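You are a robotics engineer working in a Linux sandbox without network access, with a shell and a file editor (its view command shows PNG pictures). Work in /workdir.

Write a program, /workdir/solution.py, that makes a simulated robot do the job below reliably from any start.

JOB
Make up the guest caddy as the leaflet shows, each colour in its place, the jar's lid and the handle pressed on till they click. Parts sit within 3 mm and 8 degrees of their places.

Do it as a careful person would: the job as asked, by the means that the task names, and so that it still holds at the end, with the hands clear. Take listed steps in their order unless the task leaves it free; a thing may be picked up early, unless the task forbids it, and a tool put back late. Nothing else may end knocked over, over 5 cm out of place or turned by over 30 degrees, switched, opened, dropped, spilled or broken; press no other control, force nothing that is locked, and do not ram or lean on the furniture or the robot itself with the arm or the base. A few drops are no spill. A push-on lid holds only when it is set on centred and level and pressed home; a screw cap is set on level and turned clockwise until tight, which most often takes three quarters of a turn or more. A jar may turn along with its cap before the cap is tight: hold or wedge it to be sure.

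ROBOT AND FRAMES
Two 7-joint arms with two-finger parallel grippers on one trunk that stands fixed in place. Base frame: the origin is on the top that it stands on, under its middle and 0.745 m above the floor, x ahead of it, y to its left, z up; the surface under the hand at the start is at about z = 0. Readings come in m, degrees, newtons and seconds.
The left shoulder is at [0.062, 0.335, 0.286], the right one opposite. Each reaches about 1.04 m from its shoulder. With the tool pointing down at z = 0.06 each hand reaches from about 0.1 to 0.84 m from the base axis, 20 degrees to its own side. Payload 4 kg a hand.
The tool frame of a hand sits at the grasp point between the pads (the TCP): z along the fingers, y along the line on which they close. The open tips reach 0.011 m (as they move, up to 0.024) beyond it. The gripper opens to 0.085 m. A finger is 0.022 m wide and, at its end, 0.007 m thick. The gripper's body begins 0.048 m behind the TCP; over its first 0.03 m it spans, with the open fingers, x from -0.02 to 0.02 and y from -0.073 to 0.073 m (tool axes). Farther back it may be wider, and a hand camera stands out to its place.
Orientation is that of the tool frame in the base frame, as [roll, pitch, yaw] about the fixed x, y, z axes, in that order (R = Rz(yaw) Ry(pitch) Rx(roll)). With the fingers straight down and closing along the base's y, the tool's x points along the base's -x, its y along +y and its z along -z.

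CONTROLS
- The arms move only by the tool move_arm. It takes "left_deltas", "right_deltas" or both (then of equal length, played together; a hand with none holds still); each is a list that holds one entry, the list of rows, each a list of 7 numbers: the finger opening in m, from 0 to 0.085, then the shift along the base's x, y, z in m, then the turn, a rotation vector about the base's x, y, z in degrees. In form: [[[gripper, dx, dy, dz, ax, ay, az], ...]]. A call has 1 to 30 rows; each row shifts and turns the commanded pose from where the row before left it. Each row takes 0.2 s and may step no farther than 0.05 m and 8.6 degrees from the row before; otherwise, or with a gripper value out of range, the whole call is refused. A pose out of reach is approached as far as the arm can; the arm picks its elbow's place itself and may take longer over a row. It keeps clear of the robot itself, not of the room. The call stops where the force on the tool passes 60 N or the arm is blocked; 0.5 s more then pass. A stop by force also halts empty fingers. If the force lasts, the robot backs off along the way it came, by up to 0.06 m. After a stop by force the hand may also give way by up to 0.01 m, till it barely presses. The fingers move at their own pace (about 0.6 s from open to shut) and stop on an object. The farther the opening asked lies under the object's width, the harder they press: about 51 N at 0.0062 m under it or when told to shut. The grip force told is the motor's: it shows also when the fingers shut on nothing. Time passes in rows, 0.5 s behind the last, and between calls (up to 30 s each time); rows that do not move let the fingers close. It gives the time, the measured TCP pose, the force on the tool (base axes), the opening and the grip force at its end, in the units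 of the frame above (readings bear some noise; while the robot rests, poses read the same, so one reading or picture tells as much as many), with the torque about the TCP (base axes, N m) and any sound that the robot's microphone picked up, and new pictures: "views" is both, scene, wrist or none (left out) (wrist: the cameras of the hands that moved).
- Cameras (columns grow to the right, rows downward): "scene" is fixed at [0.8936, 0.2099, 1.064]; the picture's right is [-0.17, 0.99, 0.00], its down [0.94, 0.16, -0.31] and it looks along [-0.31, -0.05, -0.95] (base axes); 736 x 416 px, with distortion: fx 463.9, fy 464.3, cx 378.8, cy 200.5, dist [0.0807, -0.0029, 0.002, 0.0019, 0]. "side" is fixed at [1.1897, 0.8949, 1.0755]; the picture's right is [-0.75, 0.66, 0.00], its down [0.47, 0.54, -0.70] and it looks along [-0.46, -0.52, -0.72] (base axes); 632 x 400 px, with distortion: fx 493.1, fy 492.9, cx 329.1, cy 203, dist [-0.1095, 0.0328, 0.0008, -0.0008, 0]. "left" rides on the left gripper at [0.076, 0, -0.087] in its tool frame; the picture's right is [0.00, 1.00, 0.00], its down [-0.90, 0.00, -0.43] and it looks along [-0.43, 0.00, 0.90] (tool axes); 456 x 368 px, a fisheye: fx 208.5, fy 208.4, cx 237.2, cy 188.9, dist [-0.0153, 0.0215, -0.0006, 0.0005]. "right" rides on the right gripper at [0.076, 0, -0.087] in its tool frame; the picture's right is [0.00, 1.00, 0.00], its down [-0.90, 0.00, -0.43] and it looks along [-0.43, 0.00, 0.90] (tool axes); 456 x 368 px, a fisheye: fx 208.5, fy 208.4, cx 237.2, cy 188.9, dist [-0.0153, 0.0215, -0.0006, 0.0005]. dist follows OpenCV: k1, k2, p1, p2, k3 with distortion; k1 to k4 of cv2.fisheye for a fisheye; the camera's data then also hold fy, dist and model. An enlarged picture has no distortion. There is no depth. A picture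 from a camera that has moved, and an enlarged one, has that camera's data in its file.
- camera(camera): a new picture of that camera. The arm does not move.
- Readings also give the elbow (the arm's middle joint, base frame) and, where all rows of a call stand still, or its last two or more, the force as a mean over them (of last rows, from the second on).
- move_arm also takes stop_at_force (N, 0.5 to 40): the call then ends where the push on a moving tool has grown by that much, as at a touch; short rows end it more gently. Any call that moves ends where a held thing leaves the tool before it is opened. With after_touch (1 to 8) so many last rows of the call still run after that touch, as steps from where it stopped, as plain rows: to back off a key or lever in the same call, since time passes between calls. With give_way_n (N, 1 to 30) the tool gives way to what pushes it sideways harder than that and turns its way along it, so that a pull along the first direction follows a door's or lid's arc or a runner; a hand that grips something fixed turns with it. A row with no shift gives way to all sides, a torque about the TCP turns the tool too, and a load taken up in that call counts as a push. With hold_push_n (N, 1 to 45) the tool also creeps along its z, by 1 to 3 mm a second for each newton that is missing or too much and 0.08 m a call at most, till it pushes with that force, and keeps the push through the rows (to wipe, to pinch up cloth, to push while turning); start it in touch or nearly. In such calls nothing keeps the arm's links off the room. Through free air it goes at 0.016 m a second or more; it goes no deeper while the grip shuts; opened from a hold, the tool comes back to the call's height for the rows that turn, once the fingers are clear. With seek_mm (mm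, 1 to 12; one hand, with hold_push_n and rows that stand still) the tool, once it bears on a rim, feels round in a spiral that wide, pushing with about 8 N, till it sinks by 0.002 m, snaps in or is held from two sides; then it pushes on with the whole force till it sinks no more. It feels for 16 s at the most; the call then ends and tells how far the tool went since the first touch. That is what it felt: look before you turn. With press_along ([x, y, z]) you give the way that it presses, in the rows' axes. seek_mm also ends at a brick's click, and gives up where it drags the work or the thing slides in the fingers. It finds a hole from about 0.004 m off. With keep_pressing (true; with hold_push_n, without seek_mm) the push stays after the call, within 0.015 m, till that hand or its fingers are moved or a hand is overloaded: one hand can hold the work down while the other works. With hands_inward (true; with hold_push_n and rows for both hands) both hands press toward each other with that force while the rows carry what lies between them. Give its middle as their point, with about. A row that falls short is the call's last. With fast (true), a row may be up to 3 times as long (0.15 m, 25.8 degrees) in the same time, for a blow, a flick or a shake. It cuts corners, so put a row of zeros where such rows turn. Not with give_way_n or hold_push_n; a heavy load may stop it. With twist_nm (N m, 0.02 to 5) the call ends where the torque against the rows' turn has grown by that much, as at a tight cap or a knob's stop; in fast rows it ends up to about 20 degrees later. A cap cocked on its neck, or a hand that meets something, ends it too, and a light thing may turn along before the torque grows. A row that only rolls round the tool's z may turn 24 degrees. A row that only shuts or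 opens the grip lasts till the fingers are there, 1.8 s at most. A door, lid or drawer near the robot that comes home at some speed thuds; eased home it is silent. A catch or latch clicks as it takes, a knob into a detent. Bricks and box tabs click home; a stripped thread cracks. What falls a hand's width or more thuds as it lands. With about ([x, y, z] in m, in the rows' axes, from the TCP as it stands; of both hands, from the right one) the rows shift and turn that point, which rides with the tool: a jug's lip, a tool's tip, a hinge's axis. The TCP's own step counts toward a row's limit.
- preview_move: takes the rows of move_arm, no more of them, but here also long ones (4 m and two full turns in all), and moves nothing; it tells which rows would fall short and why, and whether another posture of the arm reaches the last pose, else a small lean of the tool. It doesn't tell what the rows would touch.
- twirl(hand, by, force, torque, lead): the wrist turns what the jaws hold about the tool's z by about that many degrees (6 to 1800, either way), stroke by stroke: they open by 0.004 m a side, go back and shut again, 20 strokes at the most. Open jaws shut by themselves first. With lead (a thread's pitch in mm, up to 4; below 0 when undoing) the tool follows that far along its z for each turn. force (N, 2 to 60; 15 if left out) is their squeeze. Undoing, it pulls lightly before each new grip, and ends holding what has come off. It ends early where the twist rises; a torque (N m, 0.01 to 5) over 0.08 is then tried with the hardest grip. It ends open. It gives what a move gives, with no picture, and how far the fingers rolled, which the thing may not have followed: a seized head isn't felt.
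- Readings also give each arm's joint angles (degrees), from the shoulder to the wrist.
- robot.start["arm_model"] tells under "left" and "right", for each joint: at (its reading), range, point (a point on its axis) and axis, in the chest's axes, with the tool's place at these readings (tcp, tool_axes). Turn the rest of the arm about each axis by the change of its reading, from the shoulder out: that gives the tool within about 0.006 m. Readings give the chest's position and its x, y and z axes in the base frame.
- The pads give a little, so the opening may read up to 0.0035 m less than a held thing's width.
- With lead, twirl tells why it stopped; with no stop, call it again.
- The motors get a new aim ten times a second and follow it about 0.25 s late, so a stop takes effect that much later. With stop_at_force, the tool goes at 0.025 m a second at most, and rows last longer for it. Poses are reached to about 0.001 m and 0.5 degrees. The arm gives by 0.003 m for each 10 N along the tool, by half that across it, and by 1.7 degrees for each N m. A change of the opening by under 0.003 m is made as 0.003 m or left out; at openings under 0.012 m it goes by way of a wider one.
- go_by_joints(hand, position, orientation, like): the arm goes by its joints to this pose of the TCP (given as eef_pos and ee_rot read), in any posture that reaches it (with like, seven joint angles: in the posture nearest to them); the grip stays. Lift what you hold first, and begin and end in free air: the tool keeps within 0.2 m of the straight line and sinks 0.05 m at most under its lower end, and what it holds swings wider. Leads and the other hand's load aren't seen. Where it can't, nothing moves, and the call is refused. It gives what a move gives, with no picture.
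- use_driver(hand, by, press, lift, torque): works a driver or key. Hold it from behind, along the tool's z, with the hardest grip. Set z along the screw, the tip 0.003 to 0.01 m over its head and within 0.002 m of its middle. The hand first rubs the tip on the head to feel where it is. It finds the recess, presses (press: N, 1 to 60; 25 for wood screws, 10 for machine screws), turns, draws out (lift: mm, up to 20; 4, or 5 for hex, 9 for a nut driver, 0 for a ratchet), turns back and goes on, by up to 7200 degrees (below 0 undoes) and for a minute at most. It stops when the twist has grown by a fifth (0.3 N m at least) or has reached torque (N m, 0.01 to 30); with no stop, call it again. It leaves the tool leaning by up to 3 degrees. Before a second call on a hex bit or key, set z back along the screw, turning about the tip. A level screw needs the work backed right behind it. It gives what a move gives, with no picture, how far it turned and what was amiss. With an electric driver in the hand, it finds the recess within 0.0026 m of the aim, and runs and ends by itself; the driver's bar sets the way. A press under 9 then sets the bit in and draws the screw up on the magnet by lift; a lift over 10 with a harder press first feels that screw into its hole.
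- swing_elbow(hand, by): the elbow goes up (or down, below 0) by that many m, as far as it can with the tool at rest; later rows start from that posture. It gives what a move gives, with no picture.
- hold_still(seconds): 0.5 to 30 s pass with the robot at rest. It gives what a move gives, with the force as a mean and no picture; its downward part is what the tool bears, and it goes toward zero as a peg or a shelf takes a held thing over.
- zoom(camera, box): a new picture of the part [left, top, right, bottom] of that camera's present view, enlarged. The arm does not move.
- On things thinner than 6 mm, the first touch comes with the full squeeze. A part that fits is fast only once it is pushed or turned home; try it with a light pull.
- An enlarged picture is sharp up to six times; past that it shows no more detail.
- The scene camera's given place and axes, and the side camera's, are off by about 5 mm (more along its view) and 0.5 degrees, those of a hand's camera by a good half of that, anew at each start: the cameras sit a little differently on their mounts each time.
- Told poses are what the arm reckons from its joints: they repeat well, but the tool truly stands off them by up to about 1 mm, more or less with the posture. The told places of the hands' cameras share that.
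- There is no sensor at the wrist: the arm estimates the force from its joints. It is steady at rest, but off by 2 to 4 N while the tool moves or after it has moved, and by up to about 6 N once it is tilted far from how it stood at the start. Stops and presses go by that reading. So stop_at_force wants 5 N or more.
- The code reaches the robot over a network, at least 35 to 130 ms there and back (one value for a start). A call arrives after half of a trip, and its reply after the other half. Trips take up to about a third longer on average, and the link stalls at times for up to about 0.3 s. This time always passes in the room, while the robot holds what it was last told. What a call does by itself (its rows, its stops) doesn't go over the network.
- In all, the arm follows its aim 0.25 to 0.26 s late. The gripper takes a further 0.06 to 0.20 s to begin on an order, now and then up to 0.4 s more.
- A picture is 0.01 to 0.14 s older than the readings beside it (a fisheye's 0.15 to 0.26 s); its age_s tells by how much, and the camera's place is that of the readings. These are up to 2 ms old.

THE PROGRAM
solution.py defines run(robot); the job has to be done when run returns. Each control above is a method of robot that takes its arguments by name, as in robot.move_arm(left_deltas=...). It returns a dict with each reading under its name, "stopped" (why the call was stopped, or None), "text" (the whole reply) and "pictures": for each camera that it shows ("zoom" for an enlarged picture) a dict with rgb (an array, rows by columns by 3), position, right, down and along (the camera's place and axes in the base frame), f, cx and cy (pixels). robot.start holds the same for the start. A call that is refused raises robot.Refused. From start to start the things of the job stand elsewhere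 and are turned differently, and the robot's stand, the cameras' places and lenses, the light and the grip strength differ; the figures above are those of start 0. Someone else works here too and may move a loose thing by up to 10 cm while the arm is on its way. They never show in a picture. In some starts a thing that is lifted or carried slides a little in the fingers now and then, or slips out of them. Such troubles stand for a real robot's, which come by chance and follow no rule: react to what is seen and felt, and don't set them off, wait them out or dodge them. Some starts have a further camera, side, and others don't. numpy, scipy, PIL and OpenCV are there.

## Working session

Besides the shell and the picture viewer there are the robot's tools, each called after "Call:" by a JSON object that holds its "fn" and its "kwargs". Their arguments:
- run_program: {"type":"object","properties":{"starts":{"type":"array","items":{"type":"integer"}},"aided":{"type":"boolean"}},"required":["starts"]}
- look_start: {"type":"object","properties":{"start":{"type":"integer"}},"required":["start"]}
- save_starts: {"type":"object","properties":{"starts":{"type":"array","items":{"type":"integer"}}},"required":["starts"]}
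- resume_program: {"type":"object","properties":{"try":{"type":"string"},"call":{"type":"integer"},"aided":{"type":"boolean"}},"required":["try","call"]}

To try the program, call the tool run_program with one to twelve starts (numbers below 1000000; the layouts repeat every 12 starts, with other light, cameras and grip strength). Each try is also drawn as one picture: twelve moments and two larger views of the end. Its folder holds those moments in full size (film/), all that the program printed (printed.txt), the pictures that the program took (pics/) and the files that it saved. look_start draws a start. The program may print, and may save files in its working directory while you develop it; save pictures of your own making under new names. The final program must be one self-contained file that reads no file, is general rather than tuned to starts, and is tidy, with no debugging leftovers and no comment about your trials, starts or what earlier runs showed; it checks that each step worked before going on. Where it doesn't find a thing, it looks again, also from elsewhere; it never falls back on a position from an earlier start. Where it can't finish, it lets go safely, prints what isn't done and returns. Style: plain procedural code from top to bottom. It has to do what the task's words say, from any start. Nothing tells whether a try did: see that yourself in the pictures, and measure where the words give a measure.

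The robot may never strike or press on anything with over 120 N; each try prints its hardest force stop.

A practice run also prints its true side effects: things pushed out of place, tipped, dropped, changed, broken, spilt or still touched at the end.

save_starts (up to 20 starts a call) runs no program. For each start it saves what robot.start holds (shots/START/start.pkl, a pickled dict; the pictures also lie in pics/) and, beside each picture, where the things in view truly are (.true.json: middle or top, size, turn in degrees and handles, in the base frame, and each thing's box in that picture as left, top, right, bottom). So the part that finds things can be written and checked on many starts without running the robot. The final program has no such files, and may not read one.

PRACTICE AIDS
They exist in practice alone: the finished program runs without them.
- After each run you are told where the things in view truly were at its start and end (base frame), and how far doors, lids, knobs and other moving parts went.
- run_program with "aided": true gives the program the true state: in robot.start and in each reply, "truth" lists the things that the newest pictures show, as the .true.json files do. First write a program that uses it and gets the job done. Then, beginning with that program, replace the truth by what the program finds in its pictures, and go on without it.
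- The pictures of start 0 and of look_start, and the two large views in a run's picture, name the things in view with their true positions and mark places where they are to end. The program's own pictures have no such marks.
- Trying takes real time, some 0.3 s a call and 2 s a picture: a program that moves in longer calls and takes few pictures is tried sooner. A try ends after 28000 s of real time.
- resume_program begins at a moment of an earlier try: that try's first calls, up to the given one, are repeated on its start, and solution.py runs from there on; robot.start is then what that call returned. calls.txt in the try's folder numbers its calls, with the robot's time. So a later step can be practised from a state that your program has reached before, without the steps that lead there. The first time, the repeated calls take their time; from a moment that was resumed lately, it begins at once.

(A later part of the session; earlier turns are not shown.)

```bash
cd /workdir && wc -l src/* && ls dev runs | head -150
```

```text
  293 src/10_shapes.py
  188 src/20_vision.py
  370 src/25_find.py
  311 src/30_motion.py
  323 src/40_plan.py
  155 src/45_look.py
  358 src/50_job.py
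 1998 total
dev:
C.pkl
__pycache__
a.png
a0.png
a1.png
a11.png
a2.png
a3.png
a4.png
a5.png
a6.png
a7.png
a8.png
a9.png
b.png
ba.pkl
ba.py
base.py
build.py
c.png
col.pkl
colconf.py
colrows.pkl
colstat.py
d.png
dbg.py
e.png
e1.py
ed.py
f.png
fits.py
geo.py
ld.py
m1.py
m2.py
m3.py
m4.py
mk.sh
mont.py
names.py
o1.txt
o2.txt
p1.txt
p2.txt
parts0.pkl
parts1.pkl
parts11.pkl
parts2.pkl
parts3.pkl
parts4.pkl
parts5.pkl
parts6.pkl
parts7.pkl
parts8.pkl
parts9.pkl
poses0.pkl
poses1.pkl
poses11.pkl
poses2.pkl
poses3.pkl
poses4.pkl
poses5.pkl
poses6.pkl
poses7.pkl
poses8.pkl
poses9.pkl
res.sh
rf.py
slips.py
sm.py
sol.py
src_bak1
src_bak2
src_bak3
src_bak4
st.py
sv.py
t1.py
t10.py
t11.py
t12.py
t13.py
t2.py
t3.py
t4.py
t5.py
t6.py
t7.py
t8.py
t9.py
t_col.py
t_dish.py
t_fit.py
t_jar.py
t_leaf.py
t_plan.py
t_spot.py
t_survey.py
t_tray.py
tri.py
truth.py
w_drop.py
w_fine.py
w_log.py
w_stress.py
w_survey.py
x1.pkl

runs:
002_start0
004_start10
005_start10
006_start0
007_start0
008_start0
008_start2
009_start1
009_start11
009_start2
009_start3
009_start4
009_start5
009_start6
009_start7
009_start8
009_start9
010_start0
011_start0
012_start0
013_start0
014_start0
015_start1
015_start2
015_start4
015_start5
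015_start6
015_start9
016_start4
017_start4
018_start6
019_start12
019_start13
019_start14
019_start15
019_start16
019_start17
019_start18
019_start19
019_start20
```

```bash
cd /workdir && cat src/10_shapes* src/20_vision*
```

```text
"""Makes up the guest caddy in the order of its leaflet.

Every part has a small model of its edges. The parts are found by colour, measured by fitting
the model to enlarged pictures, measured again in the hand, and lowered in under force watch.
The tray's frame has its origin on the mat under the tray's middle, x toward the front row,
y along the tray. A part's frame has its origin in the middle of its underside.
"""
from contextlib import suppress
from itertools import accumulate, product
from types import SimpleNamespace

import cv2
import numpy as np
from scipy.ndimage import map_coordinates
from scipy.optimize import least_squares
from scipy.spatial import cKDTree
from scipy.spatial.transform import Rotation

MM = 0.001
DEG = np.pi / 180
UP = np.array([0.0, 0.0, 1.0])
HANDS = ("left", "right")
SHOULDER = {"left": np.array([0.062, 0.335, 0.286]), "right": np.array([0.062, -0.335, 0.286])}
UPPER_ARM, FOREARM, HAND_LENGTH = 0.421, 0.314, 0.307
ARM_REACH = 0.705
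OPEN = 0.085
MAT_Z = 0.012
FLOOR = 6

state = SimpleNamespace()


class Stuck(Exception):
    """The job cannot go on."""


# ---------------------------------------------------------------- frames

def frame(x=0.0, y=0.0, z=0.0, yaw=0.0):
    pose = np.eye(4)
    pose[:3, :3] = Rotation.from_euler("z", yaw, degrees=True).as_matrix()
    pose[:3, 3] = x, y, z
    return pose


def twist(six):
    """The pose that shifts by six[:3] and turns by the rotation vector six[3:]."""
    pose = np.eye(4)
    pose[:3, :3] = Rotation.from_rotvec(six[3:]).as_matrix()
    pose[:3, 3] = six[:3]
    return pose


def turned(axis, degrees):
    return twist(np.r_[0, 0, 0, np.eye(3)[axis] * degrees * DEG])


def inverse(pose):
    return np.linalg.inv(pose)


def carry(pose, points):
    return np.asarray(points) @ pose[:3, :3].T + pose[:3, 3]


def raised(pose, height):
    return frame(z=height) @ pose


def backed(pose, distance):
    return pose @ frame(z=-distance)


def yaw_of(pose):
    """Heading of a pose, taken from its y axis, which is level for parts and tools alike."""
    return np.degrees(np.arctan2(-pose[0, 1], pose[1, 1]))


def tilt_of(pose):
    return np.degrees(np.arccos(np.clip(pose[2, 2], -1, 1)))


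def turn_between(start, end):
    return Rotation.from_matrix(end[:3, :3] @ start[:3, :3].T).as_rotvec(degrees=True)


def pointing_down(x, y, z, yaw):
    return frame(x, y, z, yaw) @ turned(1, 180)


# ---------------------------------------------------------------- models, in mm

def block(middle, half, edges=True):
    return ("box" if edges else "mass", np.array(middle) * MM, np.array(half) * MM)


def rod(middle, radius, half, axis=2, ends=False):
    return ("drum" if ends else "rod", np.array(middle) * MM, radius * MM, half * MM, axis)


def line(start, end):
    return ("line", np.array(start) * MM, np.array(end) * MM)


def ring(middle, radius):
    return ("ring", np.array(middle) * MM, radius * MM)


def rectangle(a, b, z):
    return [edge for s in (-1, 1) for edge in (line((s * a, -b, z), (s * a, b, z)),
                                               line((-a, s * b, z), (a, s * b, z)))]


def tray_shape():
    shape = rectangle(73, 130, 32) + rectangle(64.2, 121.1, 32) + rectangle(64.2, 121.2, FLOOR - 0.3)
    for s in (-1, 1):
        shape += [block((s * 68.6, 0, 16), (4.4, 130, 16), False),
                  block((0, s * 125.5, 16), (73, 4.5, 16), False),
                  rod((0, s * 137.5, 18), 7.55, 12.5), ring((0, s * 137.5, 32.5), 7.55),
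                  ring((0, s * 137.5, 32.5), 5.5), ring((0, s * 137.5, 30.4), 4.4)]
        for side in (-3.7, 3.7):
            shape.append(line((side, s * 121, 32), (side, s * 125, 32)))
            shape += [line((s * 64.2, y + side, 32), (s * 68.2, y + side, 32)) for y in (-33, 33)]
    return shape


def divider_shape(half_length, notches, low, high):
    shape = [block((0, 0, 17), (3, half_length, 16.8))]
    for y in [notch + side for notch in notches for side in (-3.5, 3.5)]:
        shape += [line((x, y, low), (x, y, high)) for x in (-3, 3)]
        shape += [line((-3, y, z), (3, y, z)) for z in (low, high)]
    return shape


def holder_shape(half_length, hole_y, hole_radius):
    holes = [ring((0, s * hole_y, 44 - depth), hole_radius + 1.2 - depth) for s in (-1, 1) for depth in (0, 1.2)]
    return [block((0, 0, 21.9), (28.75, half_length, 21.8))] + holes


def soap_shape(radius=6.5):
    core = np.array([19.8, 30.8, 10.8]) - radius
    shape = []
    for k in range(3):
        u, v = np.eye(3)[(k + 1) % 3], np.eye(3)[(k + 2) % 3]
        shape.append(block((0, 0, 10.8), core + radius * np.eye(3)[k], False))
        shape += [rod((a * u + b * v) * core + (0, 0, 10.8), radius, core[k], k) for a in (-1, 1) for b in (-1, 1)]
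    return shape


def handle_shape():
    shape = [rod((0, 0, 125.6), 8.9, 49.7, 1, True)]
    for s in (-1, 1):
        shape += [rod((0, s * 137.4, 53), 3.8, 53), rod((0, s * 85, 125.8), 3.7, 35, 1),
                  block((0, s * 130, 116), (4, 10, 10), False)]
    return shape


SHAPES = {
    "tray": tray_shape(),
    "long divider": divider_shape(124.4, (-33, 33), 17, 33.8),
    "short divider": divider_shape(67.4, (0,), 0.1, 17),
    "bottle block": holder_shape(40.85, 20.65, 14.1),
    "brush block": holder_shape(28.5, 15, 5.5),
    "dish": [block((0, 0, 22), (28.5, 40.6, 21.7))] + rectangle(23, 34.2, 43.2),
    "bottle": [rod((0, 0, 31.7), 13.6, 31.1, 2, True), rod((0, 0, 75.4), 10.9, 7.9, 2, True),
               rod((0, 0, 65), 10, 3)],
    "brush": [rod((0, 0, 48), 4.9, 48), block((0, 0, 114.7), (2.3, 4.7, 13)),
              block((6.5, 0, 116.6), (4.15, 4.15, 10.1))],
    "jar": [rod((0, 0, 25.6), 27.75, 25.4, 2, True), rod((0, 0, 54.7), 24.55, 3.8),
            ring((0, 0, 58.5), 24.55), ring((0, 0, 58.5), 22.5)],
    "lid": [rod((0, 0, 6.6), 27.45, 6.5, 2, True), ring((0, 0, 14.9), 26), ring((0, 0, 0.1), 24.8)],
    "soap": soap_shape(),
    "carton": [block((0, 0, 35), (27.35, 19.85, 34.8))],
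    "handle": handle_shape(),
}

# What holds a part where it first stands, and stays there.
STANDS = {
    "tray": [block((a * 70, b * 126, 6), (12, 14, 6)) for a in (-1, 1) for b in (-1, 1)],
    "long divider": [block((0, s * 92, 6), (9.5, 7, 6)) for s in (-1, 1)],
    "short divider": [block((0, s * 47, 6), (9.5, 7, 6)) for s in (-1, 1)],
    "brush": [rod((0, 0, 15), 11, 15)],
    "handle": [rod((0, s * 137.5, 13), 10, 13) for s in (-1, 1)],
}


# Points on the slope behind the mat that the leaflet stays behind, in the tray's frame.
LEAFLET = cKDTree([(-0.157 - 0.11 * rise, y, 0.3 * rise - MAT_Z)
                   for rise in np.linspace(0, 1, 60) for y in np.linspace(-0.3, 0.3, 75)])


def tip_of(opening):
    """How far the finger tips reach beyond the TCP: they swing on an arc."""
    return np.sqrt(0.0575 ** 2 - (0.037 - (0.0854 - opening) / 2) ** 2) - 0.033


def gripper_shape(opening):
    """Boxes round the fingers, knuckles, body, camera and wrist, in the tool's frame."""
    pad, tip = opening / MM / 2, tip_of(opening) / MM
    spans = [(-20, 20, -65, 65, -90, -52), (-40, 40, -40, 40, -150, -63),
             (40, 100, -24, 24, -125, -72), (-48, 48, -48, 48, -320, -130)]
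    for low, high, depth, x in ((0, 13, 7.5, 11), (13, 24, 11, 11), (24, 38, 17, 14), (38, 62, 32, 20)):
        inner = pad + (3 if low >= 38 else 0)
        spans += [(-x, x, *sorted((s * inner, s * (pad + depth))), tip - high, tip - low) for s in (-1, 1)]
    spans = np.array(spans, float)
    return [block((s[::2] + s[1::2]) / 2, (s[1::2] - s[::2]) / 2, False) for s in spans]


def extent(piece):
    """Middle and half sizes of the box round a solid piece of a model; None for a mere edge."""
    if piece[0] in ("box", "mass"):
        return piece[1], piece[2]
    if piece[0] in ("rod", "drum"):
        return piece[1], np.where(np.arange(3) == piece[4], piece[3], piece[2])
    return None


CORNERS = np.array([(a, b, c) for a in (-1, 1) for b in (-1, 1) for c in (-1, 1)])


def bounds(shape):
    """Middle and half sizes of the box round a whole model."""
    corners = np.vstack([e[0] + CORNERS * e[1] for e in map(extent, shape) if e])
    return (corners.max(0) + corners.min(0)) / 2, (corners.max(0) - corners.min(0)) / 2


def middle_of(part):
    return carry(part.pose, bounds(SHAPES[part.kind])[0])


def outline(shape, eye, step):
    """Points on the edges and silhouettes of a model as seen from eye, and the edges' directions."""
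    points, directions = [], []

    def add_line(start, end):
        length = np.linalg.norm(end - start)
        count = max(min(6, int(length / (0.9 * MM)) + 1), int(length / step))
        margin = min(0.2, 0.0015 / length)
        points.append(start + np.linspace(margin, 1 - margin, count)[:, None] * (end - start))
        directions.append(np.tile((end - start) / length, (count, 1)))

    def add_ring(middle, radius, k):
        u, v = np.eye(3)[(k + 1) % 3], np.eye(3)[(k + 2) % 3]
        angle = np.linspace(0, 2 * np.pi, max(16, int(2 * np.pi * radius / step)), endpoint=False)[:, None]
        points.append(middle + radius * (np.cos(angle) * u + np.sin(angle) * v))
        directions.append(np.cos(angle) * v - np.sin(angle) * u)

    for kind, first, *rest in shape:
        if kind == "line":
            add_line(first, rest[0])
        elif kind == "ring":
            add_ring(first, rest[0], 2)
        elif kind == "box":
            for k in range(3):
                for corner in CORNERS[CORNERS[:, k] < 0]:
                    add_line(first + corner * rest[0], first + (corner + 2 * np.eye(3)[k]) * rest[0])
        elif kind in ("rod", "drum"):
            radius, half, k = rest
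            axis = np.eye(3)[k]
            toward = (eye - first) * (1 - axis)
            distance = np.linalg.norm(toward)
            for s in (-1, 1):
                if kind == "drum":
                    add_ring(first + s * half * axis, radius, k)
                if distance > radius:
                    near = radius / distance
                    flank = radius * (near * toward + s * np.sqrt(1 - near ** 2) * np.cross(axis, toward)) / distance
                    add_line(first + flank - half * axis, first + flank + half * axis)
    return np.vstack(points), np.vstack(directions)


def hidden_by(shape, pose, eye, points, swell=-0.3 * MM):
    """Which of the points lie behind a model at that pose, as seen from eye."""
    back = inverse(pose)
    eye = carry(back, eye)
    rays = carry(back, points) - eye
    rays[np.abs(rays) < 1e-9] = 1e-9
    hidden = np.zeros(len(rays), bool)
    for piece in shape:
        if not extent(piece):
            continue
        middle, half = extent(piece)
        origin = eye - middle
        a, b = (-half - swell - origin) / rays, (half + swell - origin) / rays
        enter, leave = np.minimum(a, b).max(1), np.maximum(a, b).min(1)
        if piece[0] in ("rod", "drum"):
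            flat = np.arange(3) != piece[4]
            square, mixed = (rays[:, flat] ** 2).sum(1), rays[:, flat] @ origin[flat]
            root = np.sqrt(np.maximum(mixed ** 2 - square * (origin[flat] @ origin[flat] - (piece[2] + swell) ** 2), 0))
            enter, leave = np.maximum(enter, (-mixed - root) / square), np.minimum(leave, (root - mixed) / square)
        hidden |= (enter < leave) & (enter < 1) & (leave > 0)
    return hidden


# ---------------------------------------------------------------- pictures

def told_pose(picture):
    pose = np.eye(4)
    u, _, vt = np.linalg.svd(np.array([picture["right"], picture["down"], picture["along"]]).T)
    pose[:3, :3], pose[:3, 3] = u @ vt, picture["position"]
    return pose


def arm_models(hand):
    """Model and pose of an arm's two long links."""
    joints = SHOULDER[hand], np.array(state.now[hand + "_elbow"]), wrist_of(tool_pose(hand))
    for start, end in zip(joints, joints[1:]):
        pose = twist(np.r_[(start + end) / 2, Rotation.align_vectors([end - start], [UP])[0].as_rotvec()])
        yield [rod((0, 0, 0), 55, np.linalg.norm(end - start) / MM / 2 + 50)], pose


def make_view(camera, picture):
    """A picture with its camera's corrected pose and the hands that may stand in its way."""
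    rgb = np.asarray(picture["rgb"], np.float32)
    told = told_pose(picture)
    hands = [(gripper_shape(width_of(hand)), tool_pose(hand), hand) for hand in HANDS]
    hands += [(*link, None) for hand in HANDS if hand != camera for link in arm_models(hand)]
    return SimpleNamespace(camera=camera, lens=picture, told=told, pose=told @ state.mount[camera], hands=hands,
                           soft=cv2.GaussianBlur(16 * np.sqrt(rgb + 8), (0, 0), 0.8))


def project(lens, pose, points):
    """Pixels of points for a camera at that pose; far outside the picture for points behind it."""
    local = (np.asarray(points) - pose[:3, 3]) @ pose[:3, :3]
    ahead = np.maximum(local[..., 2], 1e-4)
    x, y = local[..., 0] / ahead, local[..., 1] / ahead
    square = x * x + y * y
    if lens.get("model") == "fisheye":
        radius = np.sqrt(square) + 1e-9
        angle = np.arctan(radius)
        scale = angle * np.polyval([*lens["dist"][::-1], 1], angle ** 2) / radius
        x, y = x * scale, y * scale
    elif lens.get("model") == "radial":
        k1, k2, p1, p2, k3 = lens["dist"]
        scale = np.polyval([k3, k2, k1, 1], np.minimum(square, 2))
        x, y = (x * scale + 2 * p1 * x * y + p2 * (square + 2 * x * x),
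                y * scale + p1 * (square + 2 * y * y) + 2 * p2 * x * y)
    return np.stack([lens["f"] * x + lens["cx"] - 0.5, lens.get("fy", lens["f"]) * y + lens["cy"] - 0.5], -1)


def pixels_at(view, image, points):
    """The picture's values at a two-dimensional array of points."""
    where = np.clip(project(view.lens, view.pose, points), -1e4, 1e4).astype(np.float32)
    return cv2.remap(image, where[..., 0], where[..., 1], cv2.INTER_LINEAR, borderMode=cv2.BORDER_REPLICATE)


def in_sight(view, points, cover=()):
    """Which points lie in the picture and behind neither a hand nor one of the covering models."""
    where = project(view.lens, view.pose, points)
    seen = ((where > 3) & (where < np.array(view.soft.shape[1::-1]) - 4)).all(1)
    if view.lens.get("model") == "fisheye":
        seen &= np.hypot(*(where - (view.lens["cx"], view.lens["cy"])).T) < 1.08 * view.lens["f"]
    for shape, pose, hand in view.hands:
        own = hand == view.camera
        pieces = shape[:1] + shape[4:] if own else shape
        seen[seen] = ~hidden_by(pieces, pose, view.pose[:3, 3], points[seen], (0.5 if own else 6) * MM)
    for shape, pose in cover:
        seen[seen] = ~hidden_by(shape, pose, view.pose[:3, 3], points[seen])
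    return seen


def ask(control, **arguments):
    """Calls one of the robot's controls. Keeps its readings and counts the clicks that it heard."""
    reply = getattr(state.robot, control)(**arguments)
    state.now = state.now | reply
    state.clicks += any(sound in reply["text"].partition("heard:")[2] for sound in ("snap", "click"))


def look(camera):
    ask("camera", camera=camera)
    return make_view(camera, state.now["pictures"][camera])


def look_at(camera, points):
    """An enlarged picture round the points; the whole picture if they are out of its field."""
    lens = state.robot.start["pictures"][camera]
    told = tool_pose(camera) @ state.seat[camera] if camera in HANDS else told_pose(lens)
    where = project(lens, told @ state.mount[camera], points)
    size = np.array(lens["rgb"].shape[1::-1])
    low, high = np.clip(where.min(0) - 2, 0, size), np.clip(where.max(0) + 2, 0, size)
    if (high - low).min() < 4:
        return look(camera)
    grow = np.maximum(size.max() / 6 - (high - low), 0) / 2
    box = np.r_[np.maximum(low - grow, 0), np.minimum(high + grow, size)]
    ask("zoom", camera=camera, box=box.tolist())
    return make_view(camera, state.now["pictures"]["zoom"])


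def box_round(shape, pose, margin):
    middle, half = bounds(shape)
    return carry(pose, middle + CORNERS * (half + margin))


# ---------------------------------------------------------------- fitting a model to pictures

STEPS = 41


def edge_profiles(shape, pose, views, reach, cover):
    """Edge strength across the model's visible edges, up to reach to either side of each point.

    Returns the points, the directions of search, the profiles and each point's size of a pixel.
    """
    found = []
    spacing = max(1.5 * MM, bounds(shape)[1].max() / 30)
    for view in views:
        eye = view.pose[:3, 3]
        points, along = outline(shape, carry(inverse(pose), eye), spacing)
        points, along = carry(pose, points), along @ pose[:3, :3].T
        rays = points - eye
        across = np.cross(rays, along)
        lean = np.linalg.norm(across, axis=1) / np.linalg.norm(rays, axis=1)
        keep = (lean > 0.15) & in_sight(view, points, [(shape, pose), *cover])
        if not keep.any():
            continue
        points, along, across, lean = points[keep], along[keep], across[keep], lean[keep]
        across /= np.linalg.norm(across, axis=1)[:, None]
        shift = project(view.lens, view.pose, points + 1e-4 * across) - project(view.lens, view.pose, points)
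        pixel = 1e-4 / np.linalg.norm(shift, axis=1)
        stride = np.maximum(pixel, reach / (STEPS // 2))[:, None, None] * 0.7
        grid = points[:, None] + np.linspace(-reach, reach, STEPS)[:, None] * across[:, None]
        slide = np.minimum(2.5 * pixel / lean, 1.5 * MM)[:, None, None] * along[:, None]
        change = sum(s * pixels_at(view, view.soft, grid + s * stride * across[:, None] + k * slide)
                     for s in (-1, 1) for k in (-1, 0, 1))
        found.append((points, across, np.linalg.norm(change, axis=2) / 3, pixel))
    return [np.concatenate(column) for column in zip(*found)]


def fit(shape, pose, views, doubt, axes=None, cover=()):
    """Fits a model's pose to the edges in the views.

    doubt is how far the pose may be off: three shifts (mm) and three turns (degrees), in the
    axes and about the origin of the frame axes (by default level, at the model's middle).
    Returns the pose and the share of the visible outline that lies on an edge.
    """
    doubt = np.array(doubt) * np.repeat([MM, DEG], 3) + 1e-7
    middle, half = bounds(shape)
    axes = frame(*carry(pose, middle)) if axes is None else axes
    start, moved = inverse(axes) @ pose, np.zeros(6)
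    draws = np.random.default_rng(0).uniform(-1, 1, (1500, 6))
    draws *= np.linspace(0, 1, len(draws))[:, None] ** 0.2
    spread = max(doubt[:3].max(), doubt[3:].max() * half.max())
    scales = [0.5 ** k for k in range(7) if spread * 0.5 ** k > 0.7 * MM]
    support = 0.0
    for scale in scales + [0, 0, 0]:
        reach = max(1.5 * spread * scale, 1.6 * MM)
        profiles = edge_profiles(shape, pose, views, reach, cover)
        if not profiles or len(profiles[0]) < 12:
            return pose, 0.0
        points, across, strength, pixel = profiles
        across = across @ axes[:3, :3]
        effect = np.c_[across, np.cross(carry(inverse(axes), points) - moved[:3], across)]
        level = strength / (strength + 10)
        rows = np.arange(len(points))
        if scale:
            some = rows[::1 + len(rows) // 500]
            level = cv2.GaussianBlur(level, (0, 1), 1.5)
            step = np.zeros(6)
            for share in (1, 0.5, 0.25):
                tries = step + draws * doubt * scale * share
                index = np.rint((tries @ effect[some].T / reach + 1) * (STEPS // 2)).astype(int)
                score = level[some, np.clip(index, 0, STEPS - 1)].mean(1)
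                step = tries[np.argmax(score - 0.01 * (((moved + tries) / doubt) ** 2).sum(1))]
        else:
            offsets = np.linspace(-reach, reach, STEPS)
            peaks = (strength >= np.roll(strength, 1, 1)) & (strength > np.roll(strength, -1, 1))
            peaks[:, [0, -1]] = False
            slack = np.maximum(pixel, 0.25 * MM)
            best = (peaks * level * np.exp(-0.5 * (offsets / (slack[:, None] + 0.4 * MM)) ** 2)).argmax(1)
            real = peaks[rows, best] & (strength[rows, best] > 4)
            weight, step = real * level[rows, best] / slack ** 2, np.zeros(6)
            for _ in range(4):
                miss = offsets[best] - effect @ step
                trust = weight / (1 + (miss / slack) ** 2) / 10
                normal = effect.T @ (effect * trust[:, None]) + np.diag(4 / doubt ** 2)
                step = np.linalg.solve(normal, effect.T @ (trust * offsets[best]) - 4 * moved / doubt ** 2)
            support = np.mean(real & (np.abs(miss) < slack + 0.15 * MM))
        turn = Rotation.from_rotvec(step[3:]) * Rotation.from_rotvec(moved[3:])
        moved = np.r_[moved[:3] + step[:3], turn.as_rotvec()]
        pose = axes @ twist(moved) @ start
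    return pose, support
```

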